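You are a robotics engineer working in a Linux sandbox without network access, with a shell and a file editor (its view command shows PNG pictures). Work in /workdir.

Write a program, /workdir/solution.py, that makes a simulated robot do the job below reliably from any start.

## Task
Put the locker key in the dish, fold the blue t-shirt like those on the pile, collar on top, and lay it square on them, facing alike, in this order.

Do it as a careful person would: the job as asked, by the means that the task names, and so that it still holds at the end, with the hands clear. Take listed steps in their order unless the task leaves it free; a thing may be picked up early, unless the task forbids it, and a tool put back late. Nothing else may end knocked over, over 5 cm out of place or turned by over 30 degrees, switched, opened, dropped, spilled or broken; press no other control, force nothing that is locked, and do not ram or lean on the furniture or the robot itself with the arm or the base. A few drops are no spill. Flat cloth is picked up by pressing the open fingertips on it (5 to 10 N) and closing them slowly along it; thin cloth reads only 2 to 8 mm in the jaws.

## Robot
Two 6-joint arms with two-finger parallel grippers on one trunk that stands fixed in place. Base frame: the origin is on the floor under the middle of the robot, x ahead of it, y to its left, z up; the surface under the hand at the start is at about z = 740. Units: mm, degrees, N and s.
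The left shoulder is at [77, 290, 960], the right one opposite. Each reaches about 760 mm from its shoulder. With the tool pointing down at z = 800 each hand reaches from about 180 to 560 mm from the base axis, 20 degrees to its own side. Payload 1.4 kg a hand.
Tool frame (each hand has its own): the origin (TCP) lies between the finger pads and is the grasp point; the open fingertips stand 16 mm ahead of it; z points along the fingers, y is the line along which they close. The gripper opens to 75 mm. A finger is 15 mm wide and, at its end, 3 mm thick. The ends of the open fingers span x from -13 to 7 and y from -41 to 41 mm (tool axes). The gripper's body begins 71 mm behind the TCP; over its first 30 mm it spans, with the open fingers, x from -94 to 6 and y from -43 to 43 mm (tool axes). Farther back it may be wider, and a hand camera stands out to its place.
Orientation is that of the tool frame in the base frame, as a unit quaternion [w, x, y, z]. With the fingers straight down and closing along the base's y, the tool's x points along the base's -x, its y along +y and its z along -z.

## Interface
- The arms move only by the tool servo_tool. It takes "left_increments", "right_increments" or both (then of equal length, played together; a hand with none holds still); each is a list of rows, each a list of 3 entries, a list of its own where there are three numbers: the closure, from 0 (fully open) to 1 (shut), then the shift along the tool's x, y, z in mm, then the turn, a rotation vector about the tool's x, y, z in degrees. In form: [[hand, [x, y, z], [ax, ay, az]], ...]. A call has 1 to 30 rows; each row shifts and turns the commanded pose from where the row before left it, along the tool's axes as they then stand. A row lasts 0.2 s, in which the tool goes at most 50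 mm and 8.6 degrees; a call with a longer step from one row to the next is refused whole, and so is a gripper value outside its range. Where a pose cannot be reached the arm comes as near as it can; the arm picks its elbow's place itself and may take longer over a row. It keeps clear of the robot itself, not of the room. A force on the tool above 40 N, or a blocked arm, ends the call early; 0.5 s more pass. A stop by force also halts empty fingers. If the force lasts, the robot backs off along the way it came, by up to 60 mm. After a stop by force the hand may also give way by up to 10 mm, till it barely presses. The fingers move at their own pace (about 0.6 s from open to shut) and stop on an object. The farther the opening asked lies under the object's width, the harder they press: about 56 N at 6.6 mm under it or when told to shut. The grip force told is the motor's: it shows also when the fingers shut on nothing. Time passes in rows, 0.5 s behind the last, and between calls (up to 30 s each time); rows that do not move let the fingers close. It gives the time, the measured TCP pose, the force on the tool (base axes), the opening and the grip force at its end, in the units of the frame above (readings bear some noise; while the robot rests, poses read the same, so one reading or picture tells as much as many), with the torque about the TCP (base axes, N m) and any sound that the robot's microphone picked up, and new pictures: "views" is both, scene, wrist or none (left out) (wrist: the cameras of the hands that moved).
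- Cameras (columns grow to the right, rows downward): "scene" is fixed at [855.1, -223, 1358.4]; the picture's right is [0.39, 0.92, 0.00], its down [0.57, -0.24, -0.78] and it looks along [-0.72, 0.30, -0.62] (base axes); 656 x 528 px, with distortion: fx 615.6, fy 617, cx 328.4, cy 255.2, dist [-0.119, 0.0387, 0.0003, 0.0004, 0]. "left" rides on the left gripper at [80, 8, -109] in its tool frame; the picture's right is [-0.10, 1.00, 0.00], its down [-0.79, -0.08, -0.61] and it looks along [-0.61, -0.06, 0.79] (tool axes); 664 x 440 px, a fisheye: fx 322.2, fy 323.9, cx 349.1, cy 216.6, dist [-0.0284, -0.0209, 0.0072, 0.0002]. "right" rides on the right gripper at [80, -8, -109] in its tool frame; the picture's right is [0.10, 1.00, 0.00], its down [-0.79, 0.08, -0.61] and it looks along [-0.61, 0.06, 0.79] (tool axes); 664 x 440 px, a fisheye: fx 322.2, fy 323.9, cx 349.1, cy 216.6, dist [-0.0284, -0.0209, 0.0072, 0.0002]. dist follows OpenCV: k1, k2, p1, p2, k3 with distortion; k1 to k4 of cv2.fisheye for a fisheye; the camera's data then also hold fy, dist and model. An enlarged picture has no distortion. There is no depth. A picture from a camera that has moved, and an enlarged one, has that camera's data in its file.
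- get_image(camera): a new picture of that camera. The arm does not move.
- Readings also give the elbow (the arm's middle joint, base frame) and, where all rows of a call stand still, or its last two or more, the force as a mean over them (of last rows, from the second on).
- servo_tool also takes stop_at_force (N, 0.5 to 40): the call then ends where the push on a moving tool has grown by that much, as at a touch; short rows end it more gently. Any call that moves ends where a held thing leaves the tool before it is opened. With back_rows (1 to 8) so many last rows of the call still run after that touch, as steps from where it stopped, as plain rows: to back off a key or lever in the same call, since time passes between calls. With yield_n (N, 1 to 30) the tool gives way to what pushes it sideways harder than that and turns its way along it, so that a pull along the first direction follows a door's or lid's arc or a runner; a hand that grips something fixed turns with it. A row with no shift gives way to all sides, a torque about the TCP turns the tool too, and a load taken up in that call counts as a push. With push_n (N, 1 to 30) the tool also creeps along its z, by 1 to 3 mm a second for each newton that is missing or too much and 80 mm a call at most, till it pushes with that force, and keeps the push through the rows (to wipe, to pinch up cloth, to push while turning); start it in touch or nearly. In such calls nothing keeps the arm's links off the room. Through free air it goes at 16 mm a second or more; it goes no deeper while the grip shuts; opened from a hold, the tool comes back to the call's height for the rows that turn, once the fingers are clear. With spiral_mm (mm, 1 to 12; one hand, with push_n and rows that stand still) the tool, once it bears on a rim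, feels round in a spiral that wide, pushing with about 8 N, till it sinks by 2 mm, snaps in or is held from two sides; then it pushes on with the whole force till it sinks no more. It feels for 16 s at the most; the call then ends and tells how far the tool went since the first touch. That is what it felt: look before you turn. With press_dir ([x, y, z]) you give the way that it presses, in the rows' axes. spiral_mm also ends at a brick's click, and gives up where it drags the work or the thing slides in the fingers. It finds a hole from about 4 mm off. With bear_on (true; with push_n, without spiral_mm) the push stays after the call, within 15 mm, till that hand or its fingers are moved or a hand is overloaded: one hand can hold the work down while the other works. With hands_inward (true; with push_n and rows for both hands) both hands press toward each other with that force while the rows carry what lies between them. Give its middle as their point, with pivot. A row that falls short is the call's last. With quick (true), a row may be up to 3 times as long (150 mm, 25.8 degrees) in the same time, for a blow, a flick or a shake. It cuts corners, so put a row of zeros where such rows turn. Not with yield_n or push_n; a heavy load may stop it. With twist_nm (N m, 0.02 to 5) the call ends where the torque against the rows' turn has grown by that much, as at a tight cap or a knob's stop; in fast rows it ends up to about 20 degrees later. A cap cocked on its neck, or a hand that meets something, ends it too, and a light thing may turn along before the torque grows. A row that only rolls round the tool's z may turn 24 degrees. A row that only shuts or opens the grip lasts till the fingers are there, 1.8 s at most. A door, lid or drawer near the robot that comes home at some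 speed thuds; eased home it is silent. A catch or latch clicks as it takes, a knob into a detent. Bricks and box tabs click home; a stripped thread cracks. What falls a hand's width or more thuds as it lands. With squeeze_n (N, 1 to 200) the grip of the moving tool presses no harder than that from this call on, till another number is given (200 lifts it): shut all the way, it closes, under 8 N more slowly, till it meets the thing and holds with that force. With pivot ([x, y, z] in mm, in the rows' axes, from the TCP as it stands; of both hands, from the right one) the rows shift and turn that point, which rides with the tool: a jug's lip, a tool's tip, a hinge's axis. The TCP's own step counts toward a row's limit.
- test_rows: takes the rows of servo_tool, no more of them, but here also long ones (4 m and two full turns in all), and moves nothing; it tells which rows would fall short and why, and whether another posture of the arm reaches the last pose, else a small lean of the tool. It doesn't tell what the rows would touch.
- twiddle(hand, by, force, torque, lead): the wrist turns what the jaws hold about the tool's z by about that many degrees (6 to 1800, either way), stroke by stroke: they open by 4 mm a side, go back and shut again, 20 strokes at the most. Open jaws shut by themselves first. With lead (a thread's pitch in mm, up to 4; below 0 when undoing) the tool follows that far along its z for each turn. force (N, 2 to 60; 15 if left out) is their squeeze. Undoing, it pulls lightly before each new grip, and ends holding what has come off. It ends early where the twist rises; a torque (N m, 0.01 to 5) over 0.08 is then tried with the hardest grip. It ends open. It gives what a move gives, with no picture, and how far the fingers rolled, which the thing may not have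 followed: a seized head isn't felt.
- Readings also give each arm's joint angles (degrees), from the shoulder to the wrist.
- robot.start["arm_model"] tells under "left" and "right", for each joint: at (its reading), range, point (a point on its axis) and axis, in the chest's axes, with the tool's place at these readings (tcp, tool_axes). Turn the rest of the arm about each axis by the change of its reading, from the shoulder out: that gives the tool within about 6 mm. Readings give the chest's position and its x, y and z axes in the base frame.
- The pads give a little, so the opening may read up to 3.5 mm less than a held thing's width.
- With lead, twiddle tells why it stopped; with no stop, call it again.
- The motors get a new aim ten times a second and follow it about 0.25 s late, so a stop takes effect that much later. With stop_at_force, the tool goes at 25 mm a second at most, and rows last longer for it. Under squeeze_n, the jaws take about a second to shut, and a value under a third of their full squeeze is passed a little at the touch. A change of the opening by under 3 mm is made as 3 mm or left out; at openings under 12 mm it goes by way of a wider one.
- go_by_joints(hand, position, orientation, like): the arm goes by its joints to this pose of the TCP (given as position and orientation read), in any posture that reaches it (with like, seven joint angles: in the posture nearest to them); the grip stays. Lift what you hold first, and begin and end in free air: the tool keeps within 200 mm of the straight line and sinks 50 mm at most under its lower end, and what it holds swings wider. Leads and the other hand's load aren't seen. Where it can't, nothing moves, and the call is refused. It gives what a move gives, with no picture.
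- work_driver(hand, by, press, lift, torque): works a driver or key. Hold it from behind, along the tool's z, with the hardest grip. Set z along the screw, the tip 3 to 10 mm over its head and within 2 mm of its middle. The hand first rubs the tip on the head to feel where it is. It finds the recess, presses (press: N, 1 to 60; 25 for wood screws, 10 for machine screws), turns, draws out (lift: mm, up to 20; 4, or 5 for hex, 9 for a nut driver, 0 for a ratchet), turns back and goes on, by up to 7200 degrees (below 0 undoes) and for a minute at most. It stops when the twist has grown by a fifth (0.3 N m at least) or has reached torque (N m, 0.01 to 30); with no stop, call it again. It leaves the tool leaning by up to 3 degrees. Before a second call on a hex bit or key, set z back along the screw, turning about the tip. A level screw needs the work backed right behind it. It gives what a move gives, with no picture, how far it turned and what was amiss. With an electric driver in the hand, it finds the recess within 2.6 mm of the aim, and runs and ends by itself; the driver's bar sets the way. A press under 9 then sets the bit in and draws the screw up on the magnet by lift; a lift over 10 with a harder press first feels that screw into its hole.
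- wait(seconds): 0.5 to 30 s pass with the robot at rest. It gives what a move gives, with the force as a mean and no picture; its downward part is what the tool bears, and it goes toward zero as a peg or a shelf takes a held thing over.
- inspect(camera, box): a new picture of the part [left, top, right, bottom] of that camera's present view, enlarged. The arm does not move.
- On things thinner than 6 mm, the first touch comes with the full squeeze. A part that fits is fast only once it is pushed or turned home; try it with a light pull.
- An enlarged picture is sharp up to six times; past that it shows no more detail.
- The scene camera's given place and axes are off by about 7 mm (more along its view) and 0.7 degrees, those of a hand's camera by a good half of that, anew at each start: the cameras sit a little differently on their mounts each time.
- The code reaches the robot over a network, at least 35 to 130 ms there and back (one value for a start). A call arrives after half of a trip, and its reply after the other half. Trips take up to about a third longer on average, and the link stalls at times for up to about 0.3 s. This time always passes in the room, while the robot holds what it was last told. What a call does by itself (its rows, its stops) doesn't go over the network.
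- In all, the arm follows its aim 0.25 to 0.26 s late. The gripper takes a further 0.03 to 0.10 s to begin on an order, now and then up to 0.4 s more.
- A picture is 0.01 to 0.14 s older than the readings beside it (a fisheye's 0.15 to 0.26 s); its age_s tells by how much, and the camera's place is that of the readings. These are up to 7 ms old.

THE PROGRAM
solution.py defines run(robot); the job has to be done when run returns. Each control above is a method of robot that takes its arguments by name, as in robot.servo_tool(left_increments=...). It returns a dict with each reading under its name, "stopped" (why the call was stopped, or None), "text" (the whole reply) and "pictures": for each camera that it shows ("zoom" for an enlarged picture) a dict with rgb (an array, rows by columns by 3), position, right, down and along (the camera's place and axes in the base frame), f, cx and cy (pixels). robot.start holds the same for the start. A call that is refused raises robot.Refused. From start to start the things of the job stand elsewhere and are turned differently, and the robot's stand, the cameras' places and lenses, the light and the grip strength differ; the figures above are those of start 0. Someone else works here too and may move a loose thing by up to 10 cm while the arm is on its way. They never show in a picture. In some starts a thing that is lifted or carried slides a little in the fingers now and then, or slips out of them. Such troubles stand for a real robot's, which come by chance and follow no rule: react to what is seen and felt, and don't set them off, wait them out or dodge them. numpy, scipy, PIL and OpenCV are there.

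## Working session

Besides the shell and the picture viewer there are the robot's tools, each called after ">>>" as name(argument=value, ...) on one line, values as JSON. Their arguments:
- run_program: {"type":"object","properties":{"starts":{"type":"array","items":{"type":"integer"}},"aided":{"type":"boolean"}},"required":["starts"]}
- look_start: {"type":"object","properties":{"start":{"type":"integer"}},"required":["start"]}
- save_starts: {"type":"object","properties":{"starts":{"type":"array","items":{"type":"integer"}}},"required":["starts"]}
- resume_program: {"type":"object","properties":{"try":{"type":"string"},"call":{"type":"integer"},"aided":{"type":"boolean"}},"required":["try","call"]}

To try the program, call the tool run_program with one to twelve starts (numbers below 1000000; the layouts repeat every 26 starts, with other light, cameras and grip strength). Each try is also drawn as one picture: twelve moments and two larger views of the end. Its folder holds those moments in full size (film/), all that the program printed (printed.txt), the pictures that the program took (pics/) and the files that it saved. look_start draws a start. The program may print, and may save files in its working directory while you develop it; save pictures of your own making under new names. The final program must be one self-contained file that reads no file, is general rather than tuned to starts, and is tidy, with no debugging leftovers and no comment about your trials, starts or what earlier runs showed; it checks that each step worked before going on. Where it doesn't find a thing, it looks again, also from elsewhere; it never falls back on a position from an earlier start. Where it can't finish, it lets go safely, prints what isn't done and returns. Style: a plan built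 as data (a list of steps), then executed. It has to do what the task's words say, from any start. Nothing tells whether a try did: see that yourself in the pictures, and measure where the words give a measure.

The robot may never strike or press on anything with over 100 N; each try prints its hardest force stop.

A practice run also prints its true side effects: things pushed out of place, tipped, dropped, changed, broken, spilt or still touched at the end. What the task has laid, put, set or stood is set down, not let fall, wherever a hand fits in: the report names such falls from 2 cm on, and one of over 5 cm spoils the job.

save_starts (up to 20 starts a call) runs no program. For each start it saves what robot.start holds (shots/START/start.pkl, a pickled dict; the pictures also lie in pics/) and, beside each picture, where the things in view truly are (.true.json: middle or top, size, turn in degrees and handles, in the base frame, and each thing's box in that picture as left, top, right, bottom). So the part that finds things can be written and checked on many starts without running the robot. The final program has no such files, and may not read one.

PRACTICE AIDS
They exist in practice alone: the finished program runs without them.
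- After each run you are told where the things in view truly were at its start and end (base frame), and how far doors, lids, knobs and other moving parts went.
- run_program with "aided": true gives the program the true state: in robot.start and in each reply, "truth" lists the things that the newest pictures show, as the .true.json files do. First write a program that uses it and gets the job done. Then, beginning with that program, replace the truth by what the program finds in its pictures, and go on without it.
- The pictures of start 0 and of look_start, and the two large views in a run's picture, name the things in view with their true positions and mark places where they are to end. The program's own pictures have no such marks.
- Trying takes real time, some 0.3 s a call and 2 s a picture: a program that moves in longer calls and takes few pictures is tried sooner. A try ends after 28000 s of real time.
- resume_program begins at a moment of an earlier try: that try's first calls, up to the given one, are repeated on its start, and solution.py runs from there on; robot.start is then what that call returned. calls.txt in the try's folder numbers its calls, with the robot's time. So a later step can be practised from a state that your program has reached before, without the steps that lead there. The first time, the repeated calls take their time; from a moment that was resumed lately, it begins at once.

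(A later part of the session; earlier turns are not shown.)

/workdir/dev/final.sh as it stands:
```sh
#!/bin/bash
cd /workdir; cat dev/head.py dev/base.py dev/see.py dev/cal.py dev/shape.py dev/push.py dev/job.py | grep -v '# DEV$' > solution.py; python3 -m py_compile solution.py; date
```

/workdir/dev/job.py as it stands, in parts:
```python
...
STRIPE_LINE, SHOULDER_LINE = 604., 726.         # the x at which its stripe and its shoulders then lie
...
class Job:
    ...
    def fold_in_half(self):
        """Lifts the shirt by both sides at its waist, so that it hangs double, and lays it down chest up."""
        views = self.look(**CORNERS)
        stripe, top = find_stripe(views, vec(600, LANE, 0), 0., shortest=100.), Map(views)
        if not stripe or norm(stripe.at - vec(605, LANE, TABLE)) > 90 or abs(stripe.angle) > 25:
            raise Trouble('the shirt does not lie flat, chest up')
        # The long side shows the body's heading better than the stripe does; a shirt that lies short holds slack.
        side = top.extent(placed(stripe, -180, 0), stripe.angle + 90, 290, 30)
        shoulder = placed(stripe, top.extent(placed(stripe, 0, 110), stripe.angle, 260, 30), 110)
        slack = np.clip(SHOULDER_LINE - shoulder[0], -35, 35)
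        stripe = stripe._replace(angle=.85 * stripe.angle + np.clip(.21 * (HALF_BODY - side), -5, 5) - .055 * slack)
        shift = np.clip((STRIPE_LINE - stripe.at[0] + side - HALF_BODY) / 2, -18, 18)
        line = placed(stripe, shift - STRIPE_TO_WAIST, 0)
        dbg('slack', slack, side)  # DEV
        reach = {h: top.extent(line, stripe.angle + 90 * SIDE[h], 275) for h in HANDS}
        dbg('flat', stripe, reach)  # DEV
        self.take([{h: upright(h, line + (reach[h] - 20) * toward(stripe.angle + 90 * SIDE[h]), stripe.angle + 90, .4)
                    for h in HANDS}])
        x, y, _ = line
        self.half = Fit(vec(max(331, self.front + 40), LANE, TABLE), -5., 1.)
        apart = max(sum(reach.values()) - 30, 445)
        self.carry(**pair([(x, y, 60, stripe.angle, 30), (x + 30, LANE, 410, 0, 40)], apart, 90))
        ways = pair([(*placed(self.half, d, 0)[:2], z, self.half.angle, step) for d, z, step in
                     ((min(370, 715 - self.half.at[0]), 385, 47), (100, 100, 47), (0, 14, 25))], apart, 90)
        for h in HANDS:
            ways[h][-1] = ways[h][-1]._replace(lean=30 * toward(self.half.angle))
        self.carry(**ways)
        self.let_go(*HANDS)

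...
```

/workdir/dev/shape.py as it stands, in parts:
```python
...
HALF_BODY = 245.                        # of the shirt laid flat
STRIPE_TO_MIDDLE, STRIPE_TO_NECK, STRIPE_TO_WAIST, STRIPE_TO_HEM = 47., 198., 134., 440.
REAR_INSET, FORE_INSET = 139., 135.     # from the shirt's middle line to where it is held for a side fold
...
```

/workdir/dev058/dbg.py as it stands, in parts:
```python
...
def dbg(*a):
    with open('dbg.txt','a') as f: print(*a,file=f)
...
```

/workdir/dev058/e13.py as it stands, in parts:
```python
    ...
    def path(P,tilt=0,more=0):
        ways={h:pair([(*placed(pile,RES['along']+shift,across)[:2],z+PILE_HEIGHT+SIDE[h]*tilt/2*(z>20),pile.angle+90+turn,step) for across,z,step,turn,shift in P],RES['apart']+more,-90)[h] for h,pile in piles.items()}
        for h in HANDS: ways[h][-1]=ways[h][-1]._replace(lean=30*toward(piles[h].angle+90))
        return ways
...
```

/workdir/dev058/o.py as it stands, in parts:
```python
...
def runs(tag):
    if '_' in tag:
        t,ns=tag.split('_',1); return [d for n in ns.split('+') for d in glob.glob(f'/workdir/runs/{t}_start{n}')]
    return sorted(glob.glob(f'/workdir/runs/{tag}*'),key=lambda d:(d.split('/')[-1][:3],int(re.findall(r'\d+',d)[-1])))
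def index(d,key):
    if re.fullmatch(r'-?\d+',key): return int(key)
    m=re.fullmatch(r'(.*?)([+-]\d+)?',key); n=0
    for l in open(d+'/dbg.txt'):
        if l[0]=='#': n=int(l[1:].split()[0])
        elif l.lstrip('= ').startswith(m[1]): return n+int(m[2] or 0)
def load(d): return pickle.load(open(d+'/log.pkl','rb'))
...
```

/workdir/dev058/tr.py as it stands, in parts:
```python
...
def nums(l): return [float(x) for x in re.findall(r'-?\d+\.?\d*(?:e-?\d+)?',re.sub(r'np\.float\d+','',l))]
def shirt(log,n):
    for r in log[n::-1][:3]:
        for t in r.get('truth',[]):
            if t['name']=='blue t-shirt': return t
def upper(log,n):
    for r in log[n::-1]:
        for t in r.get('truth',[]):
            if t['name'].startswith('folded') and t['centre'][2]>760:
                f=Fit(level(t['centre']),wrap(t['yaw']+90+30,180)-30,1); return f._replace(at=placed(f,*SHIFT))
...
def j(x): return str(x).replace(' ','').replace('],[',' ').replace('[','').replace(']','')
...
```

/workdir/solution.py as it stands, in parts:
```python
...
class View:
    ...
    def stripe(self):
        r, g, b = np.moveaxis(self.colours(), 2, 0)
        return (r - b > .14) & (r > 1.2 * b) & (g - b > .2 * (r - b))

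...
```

```bash
cd /workdir; cat > /tmp/bk2.py <<'E'
import pickle,numpy as np,itertools
R=pickle.load(open('/tmp/bk.pkl','rb'))
R=[r for r in R if r['side']==r['side'] and r['br']>90 and r['hl']>20]
print(len(R))
g=lambda k:np.array([r[k] for r in R],float)
for tag in sorted(set(r['tag'] for r in R)):
    m=np.array([r['tag']==tag for r in R]); print(tag,*['%s %.0f±%.0f'%(k,g(k)[m].mean(),g(k)[m].std()) for k in ('line','back','bl','br','hl','hr')])
F=dict(x=g('x'),side=g('side'),slack=g('slack'),len=g('len'),a=g('a'),y=g('y'),rl=g('rl'),rr=g('rr'))
def loo(A,y):
    A=np.c_[np.ones(len(y)),A-A.mean(0)] if A is not None else np.ones((len(y),1))
    H=A@np.linalg.pinv(A); c=np.linalg.pinv(A)@y; return np.sqrt((((y-H@y)/(1-np.diag(H)))**2).mean()),c
for name,y in (('back-line',g('back')-g('line')),('box-line',(g('bl')+g('br'))/2-g('line')),('hem/2+line',-(g('hl')+g('hr'))/4-g('line')),('skew',g('hl')-g('hr'))):
    print(name,'mean %.1f sd %.1f'%(y.mean(),loo(None,y)[0]))
    out=[]
    for k in (1,2,3):
        o=[]
        for ks in itertools.combinations(F,k):
            e,c=loo(np.c_[tuple(F[q] for q in ks)],y); o.append((round(e,1),ks,c[1:].round(2)))
        out+=sorted(o,key=lambda t:t[0])[:3]
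    for o in out: print('   ',*o)
print({k:round(v.mean()) for k,v in F.items()})
print(loo(np.c_[g('line'),g('x'),g('side')],g('back')))
E
python3 /tmp/bk2.py
```

```text
71
054 line 138±6 back 135±7 bl 128±12 br 139±7 hl 174±28 hr 144±15
055 line 133±7 back 130±8 bl 129±9 br 136±10 hl 172±18 hr 160±18
056 line 140±7 back 141±8 bl 129±11 br 148±9 hl 164±26 hr 129±34
057 line 139±6 back 140±5 bl 134±13 br 141±7 hl 156±25 hr 142±17
058 line 139±8 back 139±10 bl 140±10 br 138±11 hl 143±29 hr 142±26
059 line 138±6 back 137±10 bl 132±16 br 138±6 hl 163±43 hr 147±25
back-line mean -0.6 sd 7.9
    7.0 ('rl',) [-1.]
    7.1 ('slack',) [0.23]
    7.3 ('x',) [-0.25]
    7.1 ('x', 'rl') [-0.08 -0.82]
    7.1 ('side', 'rl') [ 0.13 -1.09]
    7.1 ('slack', 'rl') [ 0.09 -0.7 ]
    7.1 ('side', 'rl', 'rr') [ 0.13 -1.09 -0.03]
    7.2 ('x', 'side', 'rl') [-0.06  0.11 -0.93]
    7.2 ('x', 'slack', 'rl') [-0.05  0.06 -0.65]
box-line mean -1.7 sd 8.1
    6.8 ('x',) [-0.36]
    7.1 ('slack',) [0.25]
    7.3 ('rl',) [-0.96]
    6.7 ('x', 'a') [-0.32 -0.75]
    6.8 ('x', 'side') [-0.37  0.15]
    6.8 ('x', 'slack') [-0.27  0.09]
    6.7 ('x', 'a', 'rl') [-0.24 -0.83 -0.34]
    6.8 ('x', 'side', 'slack') [-0.29  0.14  0.09]
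    6.8 ('x', 'side', 'a') [-0.33  0.08 -0.66]
hem/2+line mean -214.1 sd 10.4
    9.6 ('rl',) [-1.13]
    9.8 ('slack',) [0.24]
    9.9 ('x',) [-0.26]
    9.6 ('rl', 'rr') [-1.14  0.08]
    9.7 ('x', 'rl') [-0.04 -1.02]
    9.7 ('side', 'rl') [-0.05 -1.1 ]
    9.8 ('x', 'rl', 'rr') [-0.03 -1.06  0.07]
    9.8 ('side', 'slack', 'rl') [-0.07  0.04 -0.93]
    9.8 ('side', 'len', 'rl') [-0.06  0.06 -1.13]
skew mean 17.9 sd 33.4
    32.7 ('side',) [1.26]
    33.5 ('y',) [0.62]
    33.6 ('x',) [0.29]
    32.2 ('side', 'y') [1.54 0.84]
    32.8 ('side', 'a') [1.44 2.21]
    33.0 ('x', 'slack') [1.01 0.78]
    32.3 ('side', 'slack', 'y') [1.65 0.32 0.9 ]
    32.3 ('side', 'y', 'rr') [ 1.64  1.03 -0.7 ]
    32.4 ('side', 'len', 'y') [1.33 0.67 0.86]
{'x': 604, 'side': 246, 'slack': 1, 'len': 170, 'a': 4, 'y': 140, 'rl': 239, 'rr': 217}
(np.float64(7.486315249358307), array([ 1.37000000e+02,  1.27359280e+00, -3.78028496e-01,  8.93714700e-02]))
```

```bash
cd /workdir; cat > /tmp/sz.py <<'E'
import sys; sys.path.insert(0,'/workdir/dev')
from tr import *
first=True
for tag in sys.argv[1:]:
  for d in runs(tag):
    log=load(d); n=index(d,'laid '); t=shirt(log,n); pile=upper(log,n)
    if first:
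        print(t); print([x for r in log for x in r.get('truth',[]) if x['name'].startswith('folded')][-2:]); first=False
    k=[nums(l) for l in open(d+'/dbg.txt') if l.startswith(('reach','laid ','ahead'))]
    print(d[-13:-10]+d[-5:],t.get('size'),t.get('yaw'),round(pile.angle),j(k))
E
python3 /tmp/sz.py 059 057
```

```text
{'name': 'blue t-shirt', 'centre': [521.0, -344.0, 790.0], 'corners': [[604.0, -153.0, 789.0], [340.0, -237.0, 801.0], [443.0, -552.0, 797.0], [706.0, -450.0, 790.0]], 'top_z': 816.0, 'own_corners': [[622.0, -469.0, 781.0], [519.0, -473.0, 781.0], [566.0, -369.0, 784.0], [502.0, -383.0, 780.0]], 'lies_open': 0.31, 'neck': [587.0, -523.0, 781.0]}
[{'name': 'folded blue t-shirt', 'centre': [528.0, -358.0, 769.0], 'size': [286.0, 372.0, 20.0], 'yaw': -158.0, 'tilt': 0, 'foot_top_z': [760.0, 779.0]}, {'name': 'folded blue t-shirt', 'centre': [517.0, -378.0, 749.0], 'size': [286.0, 372.0, 20.0], 'yaw': -158.0, 'tilt': 0, 'foot_top_z': [736.0, 762.0]}]
059t1340 None None -68 135.5,188.0,-6.843823485750785 128.0 -15.4,17.2,30.7,20.8
059t1341 None None -65 146.0,183.0,-1.30853837794374 114.0 -13.6,14.5,6.4,26.2
059t1342 None None -63 153.5,178.0,-5.205316410488942 114.0 -12.7,23.0,30.7,16.7
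059t1343 None None -61 110.5,200.0,-7.323088278620226 160.0 -11.9,18.1,19.6,18.9
059t1344 None None -65 136.5,186.0,-7.8929057155342806 126.0 -11.4,17.4,35.6,23.3
059t1345 None None -61 142.5,181.0,-1.4362505035231445 104.99999999999994 -13.1,22.2,1.1,11.5
059t1346 None None -65 126.0,183.0,-4.020471015505277 147.0 -10.5,19.4,19.3,20.5
059t1347 None None -62 134.0,185.0,-5.773140942511014 131.0 -8.1,15.9,6.0,17.2
059t1348 None None -62 139.0,176.0,-1.145388708335692 121.0 -5.8,18.5,14.6,8.1
059t1349 None None -70 145.0,182.0,-2.5631989616742956 114.0 -15.5,19.9,20.4,18.3
059t1350 None None -63 143.0,181.0,-1.4880543190335749 114.0 -11.3,26.9,1.0,26.7
059t1351 None None -64 137.0,187.0,-1.9315769228462585 125.0 -0.1,18.3,-4.6,11.1
057t1289 None None -63 146.0,180.0,-2.6583892929954813 -10.1,21.6,27.6,13.9
057t1290 None None -59 142.5,178.0,-3.6389486952834957 -0.8,20.3,0.5,-2.3
057t1291 None None -59 141.0,189.0,-5.493620424011181 -13.4,19.1,18.9,12.0
057t1292 None None -64 135.5,181.0,-3.226895761317751 -12.2,17.9,36.6,24.8
057t1293 None None -66 140.5,186.0,-4.483474671958642 3.9,24.5,-4.6,28.5
057t1294 None None -62 134.0,185.0,-3.5424077679256385 -13.2,15.3,23.2,9.9
057t1295 None None -64 145.5,178.0,-0.827734890863509 0.6,29.8,5.0,7.2
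057t1296 None None -66 131.5,183.0,-4.970648102303334 1.3,26.8,5.7,8.3
057t1297 None None -64 134.5,189.0,-5.705033521027306 -12.7,11.1,20.0,15.1
057t1298 None None -69 141.0,184.0,-4.041891451800985 -8.5,6.5,10.2,32.0
057t1299 None None -62 136.5,183.0,-0.8428975081644771 -15.8,21.9,-0.8,20.3
057t1313 None None -62 146.5,184.0,-6.256322233442543 -2.6,18.9,7.5,14.4
```

```bash
cd /workdir; python3 - <<'E'
s=open('dev/job.py').read()
s=s.replace("shift = np.clip((STRIPE_LINE - stripe.at[0] + side - HALF_BODY) / 2, -18, 18)","shift = np.clip(.3 * (STRIPE_LINE - stripe.at[0]), -12, 12)")
open('dev/job.py','w').write(s)
s=open('dev/shape.py').read()
s=s.replace("47., 198., 134., 440.","47., 198., 135., 440.")
open('dev/shape.py','w').write(s)
E
rm -rf dev060; mkdir dev060; cp dev/*.py dev060/
bash dev/final.sh; wc -l solution.py; awk 'length>120' solution.py; grep -n "dbg\|DEV\|note(\|save(\|truth\|open(" solution.py; python3 -m pyflakes solution.py 2>&1 | head; cat dev/cal.py dev/push.py; sed -n 240,252p dev/job.py
```

```text
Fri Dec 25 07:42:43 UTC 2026
1317 solution.py
python3.13: No module named pyflakes


# ---------------------------------------------------------------- finding the joints' offsets
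OFFSET_SPREAD = vec(.35, .35, .35, 2.5, 2.5, 2.5)   # by which the joints' readings are off all the time
JOINT_PLAY = vec(.1, .1, .1, .5, .4, 1.)            # and from picture to picture


def features(view):
    """Marks in the top view of a picture: their places, descriptions and rays."""
    u, v = view.pixels(grid((150, 950, -800, 700), 1.5, TABLE + 15))
    grey = (255 * np.clip(view.colours().mean(2) / 1.15, 0, 1) ** .6).astype('u1')
    usable = cv2.erode(cv2.remap(view.free, u, v, cv2.INTER_NEAREST), np.ones((13, 13)))
    points, marks = cv2.SIFT_create(1200, contrastThreshold=.008).detectAndCompute(
        cv2.remap(grey, u, v, cv2.INTER_LINEAR), usable)
    p = np.array([k.pt for k in points], 'f4').reshape(-1, 2)
    if len(p) < 8:
        return None
    return p, marks, view.rays(np.hstack([cv2.remap(m, p[:, :1], p[:, 1:], cv2.INTER_LINEAR) for m in (u, v)]))


def matches(views):
    """For each mark that two pictures share: the numbers of the pictures and its ray in each."""
    found, pairs = [features(w) for w in views], []
    for a, b in itertools.combinations(range(len(views)), 2):
        if found[a] is None or found[b] is None:
            continue
        (pa, ma, ra), (pb, mb, rb) = found[a], found[b]
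        ij = [(m.queryIdx, m.trainIdx) for m, n in cv2.BFMatcher().knnMatch(ma, mb, k=2)
              if m.distance < .8 * n.distance and norm(pa[m.queryIdx] - pb[m.trainIdx]) < 90]
        if len(ij) >= 8:
            i, j = np.array(ij).T
            good = cv2.estimateAffine2D(pa[i], pb[j], ransacReprojThreshold=20.)[1]
            if good is not None and good.sum() >= 6:
                pairs += [(a, b, ra[m], rb[n]) for m, n in np.array(ij)[good[:, 0] > 0][:100]]
    return pairs


def calibrate(views):
    """The joint offsets of both arms with which the pictures agree about the things on the table."""
    pairs = matches(views)
    if len(pairs) < 40:
        raise Trouble('the pictures have too little in common')
    ia, ib, ra, rb = (np.array(c) for c in zip(*pairs))
    band = vec(TABLE - 10, TABLE + 75)

    def errors(x):
        x = x.reshape(-1, 6)
        for w, play in zip(views, x[2:]):
            w.place(x[HANDS.index(w.hand)] * OFFSET_SPREAD + play * JOINT_PLAY)
        axes, at = np.array([w.axes for w in views]), np.array([w.at for w in views])
        a, b = np.einsum('nij,nj->ni', axes[ia], ra), np.einsum('nij,nj->ni', axes[ib], rb)
        d, ab = at[ib] - at[ia], (a * b).sum(1)
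        far, near = ((at[ia, 2, None] - band) / np.maximum(-a[:, 2:], .05)).T
        t = np.clip(((d * a).sum(1) - ab * (d * b).sum(1)) / np.maximum(1 - ab * ab, 1e-6), near, far)
        seen = a * t[:, None] - d
        return 320 * (seen / np.linalg.norm(seen, axis=1, keepdims=True) - b)

    x = np.zeros(6 * (2 + len(views)))
    for soft in (30, 20, 10, 5, 3, 2, 1.5, 1.5):
        e = errors(x)
        weight = 1 / (1 + (e * e).sum(1, keepdims=True) / soft ** 2) / max(1.5, soft / 4)
        J = np.array([((errors(x + 1e-3 * d) - e) * weight).ravel() * 1e3 for d in np.eye(len(x))]).T
        x = x - np.linalg.solve(J.T @ J + np.eye(len(x)), J.T @ (e * weight).ravel() + x)
    errors(x)
    return {h: x[6 * i:6 * i + 6] * OFFSET_SPREAD for i, h in enumerate(HANDS)}


# ---------------------------------------------------------------- sliding the pile (points as complex numbers)
FRICTION_RADIUS = 120.      # of the pile on the table
TOP_LEVER = .5              # pressing on top draws the middle of the friction toward the fingers
SWERVE = 14.                # mm for each radian by which a pile that turns rolls off the fingertips
STAND_OFF = 40.             # from the pile, where the fingers come down for a push
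PUSH_HEIGHT = 8.            # of the fingertips over the table, so that they meet the lowest shirt
HAND_HULL = np.array([(x, y * (3 + 22 * t), 16 - 87 * t)
                      for t in (0, .3, .5, .75, 1) for x in (7, -13 - 65 * t) for y in (-1, 1)]
                     + [(x, y * 50, -71) for x in (-94, 6) for y in (-1, 1)]
                     + [(x, y * 28, z) for x, z in ((58, -90), (102, -90), (102, -130)) for y in (-1, 1)])
Push = namedtuple('Push', 'point way lever amount')


def flat(p):
    return p[0] + 1j * p[1]


def slid(push):
    """How the pile's middle shifts, in the pile's own axes, and how it turns under (arrays of) pushes."""
    turn = push.amount * push.lever * (np.conj(push.point) * push.way).imag / FRICTION_RADIUS ** 2
    return (1 - push.lever) * push.point * (1 - np.exp(1j * turn)) \
        + push.way * push.amount * np.exp(.5j * turn) * np.sinc(turn / 2 / np.pi), turn


def next_pushes(pile, goal, nearest, leftmost, from_top, in_vain):
    """Worthwhile pushes by the right hand, ranked by how well they and up to two more bring the pile to the goal.

    Where a push was in vain, that spot is left out and the pushes on its side go deeper.
    """
    a, b = LENGTH / 2, WIDTH / 2
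    rim = [(-a + 1j * y, np.exp(1j * slant)) for y in np.linspace(35 - b, b - 35, 5) for slant in (-.35, 0, .35)] \
        + [(x + side * b - 3j, -side) for side in (1j, -1j) for x in np.linspace(48 - a, a - 82, 7)]
    spots = [(point, way, 1.) for point, way in rim if all(point != push.point for push in in_vain)]
    if from_top:
        spots = [(x, np.exp(1j * np.radians(k)), TOP_LEVER) for x in (50 - a, 0, a - 65) for k in range(0, 360, 15)]
    amounts = np.geomspace(12, 230 if from_top else 130, 10 if from_top else 14)
    pushes = Push(*(np.array(c) for c in zip(*[(*s, d) for s in spots for d in amounts])))
    shift, turn = slid(pushes)
    shift = shift + (not from_top) * 1j * pushes.way * turn * SWERVE
    base, corners = flat((60, -300)), [x * a + 1j * y * b for x in (-1, 1) for y in (-1, 1)]

    def missed_by(at, angle):     # no push on its side brings the pile back from too far ahead
        return np.hypot(abs(at - flat(goal.at)), (130 if from_top else 80) * (angle - np.radians(goal.angle))) \
            + (not from_top) * np.maximum(at.real - goal.at[0], 0)

    def outcome(at, angle, effort):
        at, angle, effort = at[:, None], angle[:, None], effort[:, None]
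        axis, end, end_axis = np.exp(1j * angle), at + np.exp(1j * angle) * shift, np.exp(1j * (angle + turn))
        bad = (end.real < nearest) | (abs(turn) > (.9 if from_top else .6)) \
            | (np.max([(end + end_axis * c).imag for c in corners], 0) > leftmost)
        for middle, ax in ((at, axis), (end, end_axis)):    # pushing toward the arm's base, the hand has less reach
            arm = middle + ax * pushes.point - base
            inward = (not from_top) * abs(np.angle(ax * pushes.way / arm, deg=True))
            bad = bad | (abs(arm) > np.minimum(660, 884 - 2.6 * inward)) \
                | ((arm - (not from_top) * STAND_OFF * ax * pushes.way).real < 200)
        miss = missed_by(end, angle + turn)
        return end, angle + turn, effort + 5 + .04 * pushes.amount + .1 * miss + 1e3 * bad, miss

    states, first = (vec(1) * flat(pile.at), np.radians([pile.angle]), vec(0)), None
    best, idle = np.full(len(shift), np.inf), missed_by(*states[:2])[0]
    for _ in range(3):
        *states, miss = outcome(*states)
        cost = states[2] + miss
        first = np.broadcast_to(np.arange(len(shift)) if first is None else first[:, None], cost.shape)
        np.minimum.at(best, first, cost)
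        keep = np.argsort(cost, None)[:900]
        states, first = [s.ravel()[keep] for s in states], first.ravel()[keep]
    ranked = [Push(*(c[k] for c in pushes)) for k in np.argsort(best)[:30] if best[k] < idle + 4]
    return [p._replace(amount=p.amount + 10 * sum(abs(p.way - v.way) < 1 for v in in_vain)) for p in ranked]


def push_path(pile, push, pitch):
    """The places that the fingertips pass, the heading of the push at each, and the pile as it then stands."""
    axis = np.exp(1j * np.radians(pile.angle))
    shift, turn = slid(push)
    rows = int(max(push.amount, abs(shift + (np.exp(1j * turn) - 1) * push.point)) / pitch) + 2
    shift, turn = slid(push._replace(amount=np.linspace(0, push.amount, rows)))
    points = flat(pile.at) + axis * (shift + np.exp(1j * turn) * push.point)
    piles = [pile._replace(at=level(pile.at + vec(s.real, s.imag, 0)), angle=pile.angle + np.degrees(t))
             for s, t in zip(axis * shift, turn)]
    return [vec(p.real, p.imag, TABLE) for p in points], pile.angle + np.degrees(np.angle(push.way) + turn), piles


def room_for_hand(pile, way):
    """How far the hand stays from a shirt that lies on the pile while the fingertips touch the pile."""
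    p, R = tool_pose(way.tip, way.roll, way.lean)
    u, v, h = ((p + HAND_HULL @ R.T - pile.at) @ rot(Z, pile.angle)).T
    aside = np.maximum(abs(u) - LENGTH / 2, abs(v) - WIDTH / 2)
    room = np.maximum(aside - aside[:4].min(), h - 85)[4:] * 30 / h[4:].clip(30, 50)
    return min(room.min(), 2 * (h[4:].min() - 20), 9 * inverse('right', p, R)[1] - 18)


def side_push(pile, push):
    """Way points for a push on the side of the pile, in the hand's roomiest pose, and that room."""
    points, headings, piles = push_path(pile, push, 22)

    def way(k, roll, lean):
        ahead, roll = toward(headings[k]), roll + headings[k] - headings.mean()
        tip = points[k] + (PUSH_HEIGHT + 4) * Z - 6 * ahead
        return Way(tip, roll, 1., reaching('right', tip, roll, lean * ahead, spare=11.))

    def room(pose):
        return min(room_for_hand(piles[k], way(k, *pose)) for k in (0, -1))
    pose = max(itertools.product(span(bearing('right', points[len(points) // 2]), 100, 10), (8, 14, 20)),
               key=lambda pose: min(room(pose), 8) - .3 * pose[1])
    ways = [way(k, *pose) for k in range(len(points))]
    return [ways[0]._replace(tip=ways[0].tip - k * STAND_OFF * toward(headings[0])) for k in (1, .5)] + ways, room(pose)
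                radius = next(radii)
            arms.squeeze('left', .65)
            arms.move(left=raised(arms.way['left'], 50, step=25))
            self.dish = self.dish_with_key(arms.way['left'].tip - 52 * side)
        if norm(self.dish.at - goal) > 2 * near_enough:
            raise Trouble('the dish does not come where it should')

    def dish_aside(self):
        if self.dish_home is None:
            self.dish_home = self.dish.at
        self.slide_dish(level((self.dish.at[0], max(self.dish.at[1], DISH_ASIDE))), 20)
        self.arms.move(left=CORNERS['left'])
```

>>> run_program(starts=[1352,1353,1354,1355,1356,1357,1358,1359,1360,1361,1362,1363])

```text
start 1352: the program ran to its end; ended at 361 s after 136 calls; force stops 0; side effects: none; picture: runs/060_start1352/film.png
truly, at the start (base frame, mm): locker key middle [303.0, -184.0, 748.0], turned 86.0 degrees; dish top [340.0, 257.0, 744.0], turned -86.0 degrees; blue t-shirt middle [467.0, -84.0, 755.0], its own corners (two of the hem, then the upper outer ends) [[648.0, 204.0, 742.0], [287.0, 176.0, 742.0], [372.0, -88.0, 741.0], [561.0, -69.0, 741.0]], the middle of its top edge [453.0, -171.0, 772.0], 39% lying open; dish middle [340.0, 257.0, 752.0], turned -86.0 degrees
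truly, at the end (base frame, mm): locker key middle [333.0, 250.0, 752.0], turned 151.0 degrees; dish top [341.0, 256.0, 744.0], turned -87.0 degrees; blue t-shirt middle [442.0, -558.0, 791.0], its own corners (two of the hem, then the upper outer ends) [[578.0, -528.0, 781.0], [557.0, -642.0, 783.0], [482.0, -528.0, 789.0], [502.0, -600.0, 780.0]], the middle of its top edge [624.0, -555.0, 781.0], 30% lying open
Done.

start 1353: the program ran to its end; ended at 373 s after 172 calls; force stops 0; side effects: none; picture: runs/060_start1353/film.png
truly, at the start (base frame, mm): locker key middle [396.0, -120.0, 748.0], turned 91.0 degrees; dish top [476.0, 432.0, 744.0], turned -119.0 degrees; blue t-shirt middle [567.0, 16.0, 755.0], its own corners (two of the hem, then the upper outer ends) [[748.0, 304.0, 742.0], [387.0, 276.0, 742.0], [472.0, 12.0, 741.0], [661.0, 31.0, 741.0]], the middle of its top edge [553.0, -71.0, 772.0], 39% lying open; dish middle [476.0, 432.0, 752.0], turned -119.0 degrees; folded blue t-shirt middle [557.0, -435.0, 769.0], turned -92.0 degrees; folded blue t-shirt middle [574.0, -445.0, 749.0], turned -94.0 degrees
truly, at the end (base frame, mm): locker key middle [465.0, 437.0, 752.0], turned 167.0 degrees; dish top [472.0, 439.0, 744.0], turned -120.0 degrees; blue t-shirt middle [533.0, -438.0, 792.0], its own corners (two of the hem, then the upper outer ends) [[706.0, -425.0, 781.0], [637.0, -556.0, 781.0], [578.0, -439.0, 786.0], [560.0, -480.0, 780.0]], the middle of its top edge [703.0, -481.0, 781.0], 29% lying open
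Done.

start 1354: the program ran to its end; ended at 346 s after 131 calls; force stops 0; side effects: none; picture: runs/060_start1354/film.png
truly, at the start (base frame, mm): locker key middle [317.0, -45.0, 748.0], turned 85.0 degrees; dish top [401.0, 455.0, 744.0], turned -107.0 degrees; blue t-shirt middle [467.0, 66.0, 755.0], its own corners (two of the hem, then the upper outer ends) [[648.0, 354.0, 742.0], [287.0, 326.0, 742.0], [372.0, 62.0, 741.0], [561.0, 81.0, 741.0]], the middle of its top edge [453.0, -21.0, 772.0], 39% lying open; dish middle [401.0, 455.0, 752.0], turned -107.0 degrees
truly, at the end (base frame, mm): locker key middle [399.0, 458.0, 752.0], turned 163.0 degrees; dish top [400.0, 460.0, 744.0], turned -108.0 degrees; blue t-shirt middle [450.0, -376.0, 793.0], its own corners (two of the hem, then the upper outer ends) [[599.0, -325.0, 781.0], [554.0, -432.0, 790.0], [500.0, -359.0, 784.0], [492.0, -407.0, 780.0]], the middle of its top edge [623.0, -372.0, 782.0], 28% lying open
Done.

start 1355: the program ran to its end; ended at 426 s after 161 calls; force stops 0; side effects: none; picture: runs/060_start1355/film.png
truly, at the start (base frame, mm): locker key middle [339.0, -194.0, 748.0], turned 101.0 degrees; dish top [479.0, 390.0, 744.0], turned -88.0 degrees; blue t-shirt middle [467.0, 16.0, 755.0], its own corners (two of the hem, then the upper outer ends) [[648.0, 304.0, 742.0], [287.0, 276.0, 742.0], [372.0, 12.0, 741.0], [561.0, 31.0, 741.0]], the middle of its top edge [453.0, -71.0, 772.0], 39% lying open; dish middle [479.0, 390.0, 752.0], turned -88.0 degrees
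truly, at the end (base frame, mm): locker key middle [464.0, 390.0, 752.0], turned 172.0 degrees; dish top [479.0, 397.0, 744.0], turned -90.0 degrees; blue t-shirt middle [514.0, -452.0, 791.0], its own corners (two of the hem, then the upper outer ends) [[646.0, -367.0, 781.0], [622.0, -515.0, 792.0], [544.0, -412.0, 792.0], [575.0, -458.0, 780.0]], the middle of its top edge [700.0, -431.0, 781.0], 31% lying open
Done.

start 1356: the program ran to its end; ended at 334 s after 128 calls; force stops 0; side effects: none; picture: runs/060_start1356/film.png
truly, at the start (base frame, mm): locker key middle [389.0, -299.0, 748.0], turned 89.0 degrees; dish top [459.0, 266.0, 744.0], turned -112.0 degrees; blue t-shirt middle [517.0, -84.0, 755.0], its own corners (two of the hem, then the upper outer ends) [[698.0, 204.0, 742.0], [337.0, 176.0, 742.0], [422.0, -88.0, 741.0], [611.0, -69.0, 741.0]], the middle of its top edge [503.0, -171.0, 772.0], 39% lying open; dish middle [459.0, 266.0, 752.0], turned -112.0 degrees; folded blue t-shirt middle [548.0, -534.0, 769.0], turned -84.0 degrees; folded blue t-shirt middle [564.0, -535.0, 749.0], turned -87.0 degrees
truly, at the end (base frame, mm): locker key middle [458.0, 270.0, 752.0], turned 141.0 degrees; dish top [461.0, 272.0, 744.0], turned -111.0 degrees; blue t-shirt middle [520.0, -559.0, 792.0], its own corners (two of the hem, then the upper outer ends) [[656.0, -540.0, 781.0], [633.0, -617.0, 782.0], [579.0, -554.0, 784.0], [549.0, -608.0, 780.0]], the middle of its top edge [712.0, -553.0, 781.0], 30% lying open
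Done.

start 1357: the program ran to its end; ended at 476 s after 179 calls; force stops 0; side effects: none; picture: runs/060_start1357/film.png
truly, at the start (base frame, mm): locker key middle [374.0, -308.0, 748.0], turned 45.0 degrees; dish top [470.0, 252.0, 744.0], turned -90.0 degrees; blue t-shirt middle [517.0, -84.0, 755.0], its own corners (two of the hem, then the upper outer ends) [[698.0, 204.0, 742.0], [337.0, 176.0, 742.0], [422.0, -88.0, 741.0], [611.0, -69.0, 741.0]], the middle of its top edge [503.0, -171.0, 772.0], 39% lying open; dish middle [470.0, 252.0, 752.0], turned -90.0 degrees
truly, at the end (base frame, mm): locker key middle [479.0, 256.0, 752.0], turned -41.0 degrees; dish top [477.0, 259.0, 744.0], turned -90.0 degrees; blue t-shirt middle [515.0, -514.0, 791.0], its own corners (two of the hem, then the upper outer ends) [[661.0, -487.0, 781.0], [604.0, -587.0, 784.0], [534.0, -491.0, 793.0], [602.0, -540.0, 781.0]], the middle of its top edge [679.0, -529.0, 781.0], 30% lying open
Could not put the key in the dish: the dish is not in sight.
Could not put the key in the dish: the dish is not in sight.
Done.

start 1358: the program ran to its end; ended at 354 s after 132 calls; force stops 0; side effects: none; picture: runs/060_start1358/film.png
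truly, at the start (base frame, mm): locker key middle [361.0, -160.0, 748.0], turned 70.0 degrees; dish top [474.0, 393.0, 744.0], turned -54.0 degrees; blue t-shirt middle [517.0, 16.0, 755.0], its own corners (two of the hem, then the upper outer ends) [[698.0, 304.0, 742.0], [337.0, 276.0, 742.0], [422.0, 12.0, 741.0], [611.0, 31.0, 741.0]], the middle of its top edge [503.0, -71.0, 772.0], 39% lying open; dish middle [474.0, 393.0, 752.0], turned -54.0 degrees
truly, at the end (base frame, mm): locker key middle [474.0, 406.0, 752.0], turned 154.0 degrees; dish top [473.0, 404.0, 744.0], turned -55.0 degrees; blue t-shirt middle [607.0, -406.0, 791.0], its own corners (two of the hem, then the upper outer ends) [[769.0, -360.0, 781.0], [734.0, -497.0, 781.0], [643.0, -382.0, 787.0], [652.0, -431.0, 780.0]], the middle of its top edge [787.0, -421.0, 781.0], 30% lying open
Done.

start 1359: the program ran to its end; ended at 434 s after 161 calls; force stops 0; side effects: none; picture: runs/060_start1359/film.png
truly, at the start (base frame, mm): locker key middle [302.0, -99.0, 748.0], turned 104.0 degrees; dish top [357.0, 350.0, 744.0], turned -92.0 degrees; blue t-shirt middle [467.0, 16.0, 755.0], its own corners (two of the hem, then the upper outer ends) [[648.0, 304.0, 742.0], [287.0, 276.0, 742.0], [372.0, 12.0, 741.0], [561.0, 31.0, 741.0]], the middle of its top edge [453.0, -71.0, 772.0], 39% lying open; dish middle [357.0, 350.0, 752.0], turned -92.0 degrees; folded blue t-shirt middle [491.0, -405.0, 769.0], turned -86.0 degrees; folded blue t-shirt middle [507.0, -408.0, 749.0], turned -89.0 degrees
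truly, at the end (base frame, mm): locker key middle [353.0, 354.0, 752.0], turned 174.0 degrees; dish top [359.0, 355.0, 744.0], turned -92.0 degrees; blue t-shirt middle [474.0, -410.0, 791.0], its own corners (two of the hem, then the upper outer ends) [[602.0, -364.0, 781.0], [610.0, -465.0, 784.0], [543.0, -375.0, 788.0], [524.0, -436.0, 784.0]], the middle of its top edge [658.0, -381.0, 781.0], 30% lying open
Done.

start 1360: the program ran to its end; ended at 357 s after 137 calls; force stops 0; side effects: none; picture: runs/060_start1360/film.png
truly, at the start (base frame, mm): locker key middle [373.0, -114.0, 748.0], turned 94.0 degrees; dish top [476.0, 399.0, 744.0], turned -116.0 degrees; blue t-shirt middle [517.0, 16.0, 755.0], its own corners (two of the hem, then the upper outer ends) [[698.0, 304.0, 742.0], [337.0, 276.0, 742.0], [422.0, 12.0, 741.0], [611.0, 31.0, 741.0]], the middle of its top edge [503.0, -71.0, 772.0], 39% lying open; dish middle [476.0, 399.0, 752.0], turned -116.0 degrees
truly, at the end (base frame, mm): locker key middle [468.0, 406.0, 752.0], turned 160.0 degrees; dish top [474.0, 408.0, 744.0], turned -117.0 degrees; blue t-shirt middle [529.0, -428.0, 792.0], its own corners (two of the hem, then the upper outer ends) [[683.0, -404.0, 781.0], [636.0, -495.0, 781.0], [575.0, -399.0, 788.0], [575.0, -458.0, 780.0]], the middle of its top edge [689.0, -439.0, 781.0], 29% lying open
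Done.

start 1361: the program ran to its end; ended at 383 s after 144 calls; force stops 0; side effects: none; picture: runs/060_start1361/film.png
truly, at the start (base frame, mm): locker key middle [435.0, -188.0, 748.0], turned 86.0 degrees; dish top [456.0, 374.0, 744.0], turned -128.0 degrees; blue t-shirt middle [567.0, 16.0, 755.0], its own corners (two of the hem, then the upper outer ends) [[748.0, 304.0, 742.0], [387.0, 276.0, 742.0], [472.0, 12.0, 741.0], [661.0, 31.0, 741.0]], the middle of its top edge [553.0, -71.0, 772.0], 39% lying open; folded blue t-shirt middle [566.0, -418.0, 769.0], turned -80.0 degrees; dish middle [456.0, 374.0, 752.0], turned -128.0 degrees; folded blue t-shirt middle [582.0, -414.0, 749.0], turned -83.0 degrees
truly, at the end (base frame, mm): locker key middle [453.0, 376.0, 752.0], turned 158.0 degrees; dish top [455.0, 379.0, 744.0], turned -130.0 degrees; blue t-shirt middle [524.0, -426.0, 791.0], its own corners (two of the hem, then the upper outer ends) [[634.0, -404.0, 782.0], [662.0, -450.0, 781.0], [586.0, -402.0, 795.0], [578.0, -474.0, 780.0]], the middle of its top edge [718.0, -410.0, 782.0], 30% lying open
Done.

start 1362: the program ran to its end; ended at 368 s after 140 calls; force stops 0; side effects: none; picture: runs/060_start1362/film.png
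truly, at the start (base frame, mm): locker key middle [404.0, -329.0, 748.0], turned 101.0 degrees; dish top [443.0, 231.0, 744.0], turned -91.0 degrees; blue t-shirt middle [517.0, -134.0, 755.0], its own corners (two of the hem, then the upper outer ends) [[698.0, 154.0, 742.0], [337.0, 126.0, 742.0], [422.0, -138.0, 741.0], [611.0, -119.0, 741.0]], the middle of its top edge [503.0, -221.0, 772.0], 39% lying open; dish middle [443.0, 231.0, 752.0], turned -91.0 degrees; folded blue t-shirt middle [556.0, -585.0, 769.0], turned -98.0 degrees; folded blue t-shirt middle [570.0, -596.0, 749.0], turned -101.0 degrees
truly, at the end (base frame, mm): locker key middle [447.0, 237.0, 752.0], turned -148.0 degrees; dish top [447.0, 240.0, 744.0], turned -90.0 degrees; blue t-shirt middle [534.0, -576.0, 791.0], its own corners (two of the hem, then the upper outer ends) [[699.0, -562.0, 781.0], [650.0, -680.0, 781.0], [562.0, -551.0, 787.0], [575.0, -591.0, 780.0]], the middle of its top edge [709.0, -628.0, 781.0], 30% lying open
Done.

start 1363: the program ran to its end; ended at 374 s after 138 calls; force stops 0; side effects: none; picture: runs/060_start1363/film.png
truly, at the start (base frame, mm): locker key middle [320.0, -144.0, 748.0], turned 106.0 degrees; dish top [393.0, 340.0, 744.0], turned -109.0 degrees; blue t-shirt middle [467.0, -34.0, 755.0], its own corners (two of the hem, then the upper outer ends) [[648.0, 254.0, 742.0], [287.0, 226.0, 742.0], [372.0, -38.0, 741.0], [561.0, -19.0, 741.0]], the middle of its top edge [453.0, -121.0, 772.0], 39% lying open; dish middle [393.0, 340.0, 752.0], turned -109.0 degrees
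truly, at the end (base frame, mm): locker key middle [390.0, 342.0, 752.0], turned 171.0 degrees; dish top [393.0, 341.0, 744.0], turned -110.0 degrees; blue t-shirt middle [514.0, -503.0, 791.0], its own corners (two of the hem, then the upper outer ends) [[637.0, -469.0, 781.0], [632.0, -568.0, 785.0], [571.0, -471.0, 794.0], [572.0, -515.0, 780.0]], the middle of its top edge [704.0, -491.0, 781.0], 30% lying open
Done.
```

```bash
cd /workdir; cp solution.py final_060.py; ls runs/060_start1352 runs/060_start1352/film; ls runs/060_start1352/pics | tr '\n' ' '; tail -n 3 runs/060_start1352/calls.txt | cut -c1-200
```

```text
runs/060_start1352:
calls.txt
film
film.png
pics
printed.txt
solution.py

runs/060_start1352/film:
00_0s.png
01_23s.png
02_46s.png
03_66s.png
04_86s.png
05_112s.png
06_149s.png
07_180s.png
08_214s.png
09_260s.png
10_320s.png
11_361s.png
000_left.json 000_left.png 000_right.json 000_right.png 000_scene.json 000_scene.png 001_left.json 001_left.png 001_right.json 001_right.png 003_left.json 003_left.png 003_right.json 003_right.png 004_left.json 004_left.png 004_right.json 004_right.png 006_left.json 006_left.png 006_right.json 006_right.png 007_left.json 007_left.png 015_left.json 015_left.png 021_left.json 021_left.png 029_left.json 029_left.png 032_right.json 032_right.png 040_left.json 040_left.png 052_right.json 052_right.png 058_right.json 058_right.png 063_right.json 063_right.png 069_right.json 069_right.png 070_left.json 070_left.png 070_right.json 070_right.png 080_right.json 080_right.png 081_right.json 081_right.png 084_left.json 084_left.png 086_left.json 086_left.png 086_right.json 086_right.png 087_left.json 087_left.png 087_right.json 087_right.png 103_left.json 103_left.png 110_right.json 110_right.png 112_right.json 112_right.png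 129_right.json 129_right.png 145_right.json 145_right.png 160_right.json 160_right.png 163_left.json 163_left.png 169_left.json 169_left.png 134 356.1 s servo_tool
135 358.3 s servo_tool
136 360.9 s servo_tool
```

View /workdir/runs/060_start1357/film.png

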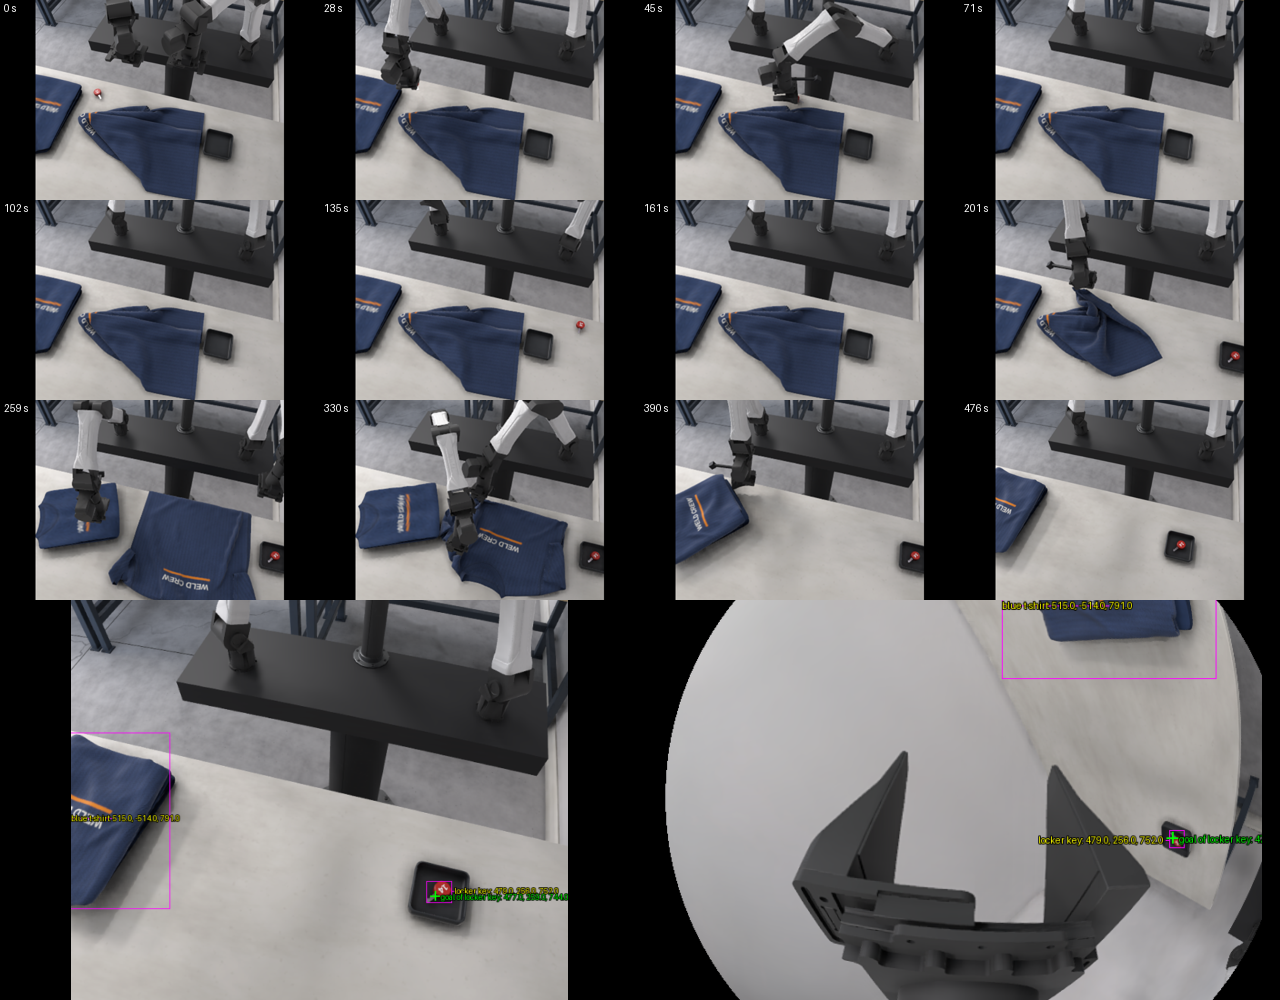

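```bash
cd /workdir; cat runs/060_start1352/pics/112_right.json; ls runs/060_start1357/pics/*.png | xargs -n1 basename | tr '\n' ' '; python3 -c "
from PIL import Image
print(Image.open('runs/060_start1352/film.png').size, Image.open('runs/060_start1352/film/11_361s.png').size)"
```

```text
{"position": [224.1, -17.8, 1346.7], "right": [0.2696, 0.1362, 0.9533], "down": [-0.5091, -0.8202, 0.2612], "along": [0.8175, -0.5557, -0.1518], "f": 322.2, "cx": 349.1, "cy": 216.6, "fy": 323.9, "dist": [-0.0284, -0.0209, 0.0072, 0.0002], "model": "fisheye", "age_s": 0.175}000_left.png 000_right.png 000_scene.png 001_left.png 001_right.png 003_left.png 003_right.png 004_left.png 004_right.png 006_left.png 006_right.png 007_right.png 019_right.png 021_left.png 029_left.png 030_left.png 032_left.png 033_left.png 035_left.png 036_left.png 043_left.png 043_right.png 044_left.png 052_left.png 053_left.png 055_left.png 056_left.png 058_left.png 059_left.png 066_left.png 066_right.png 067_left.png 067_right.png 069_left.png 069_right.png 070_left.png 070_right.png 072_left.png 079_left.png 080_left.png 082_left.png 088_left.png 095_left.png 097_right.png 104_left.png 115_right.png 120_right.png 125_right.png 126_left.png 126_right.png 135_right.png 136_right.png 138_left.png 140_left.png 140_right.png 141_left.png 141_right.png 153_left.png 160_right.png 162_right.png 181_right.png 200_right.png 209_right.png 212_left.png 218_left.png (1280, 1000) (640, 400)
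```

```bash
cd /workdir; cat > /tmp/mm.py <<'E'
import sys,cv2,numpy as np
d=sys.argv[1]; ims=[]
for n in sys.argv[3:]:
    im=cv2.imread(f'{d}/pics/{n}.png'); im=cv2.resize(im,(498,330),interpolation=cv2.INTER_AREA); cv2.putText(im,n,(3,14),0,.5,(40,40,255),1); ims.append(im)
c=int(sys.argv[2])
while len(ims)%c: ims.append(ims[0]*0)
cv2.imwrite('/workdir/view/s.png',np.vstack([np.hstack(ims[i:i+c]) for i in range(0,len(ims),c)]))
E
python3 /tmp/mm.py runs/060_start1357 3 006_left 029_left 030_left 032_left 033_left 079_left 080_left 082_left 088_left
```

```text
(no output)
```

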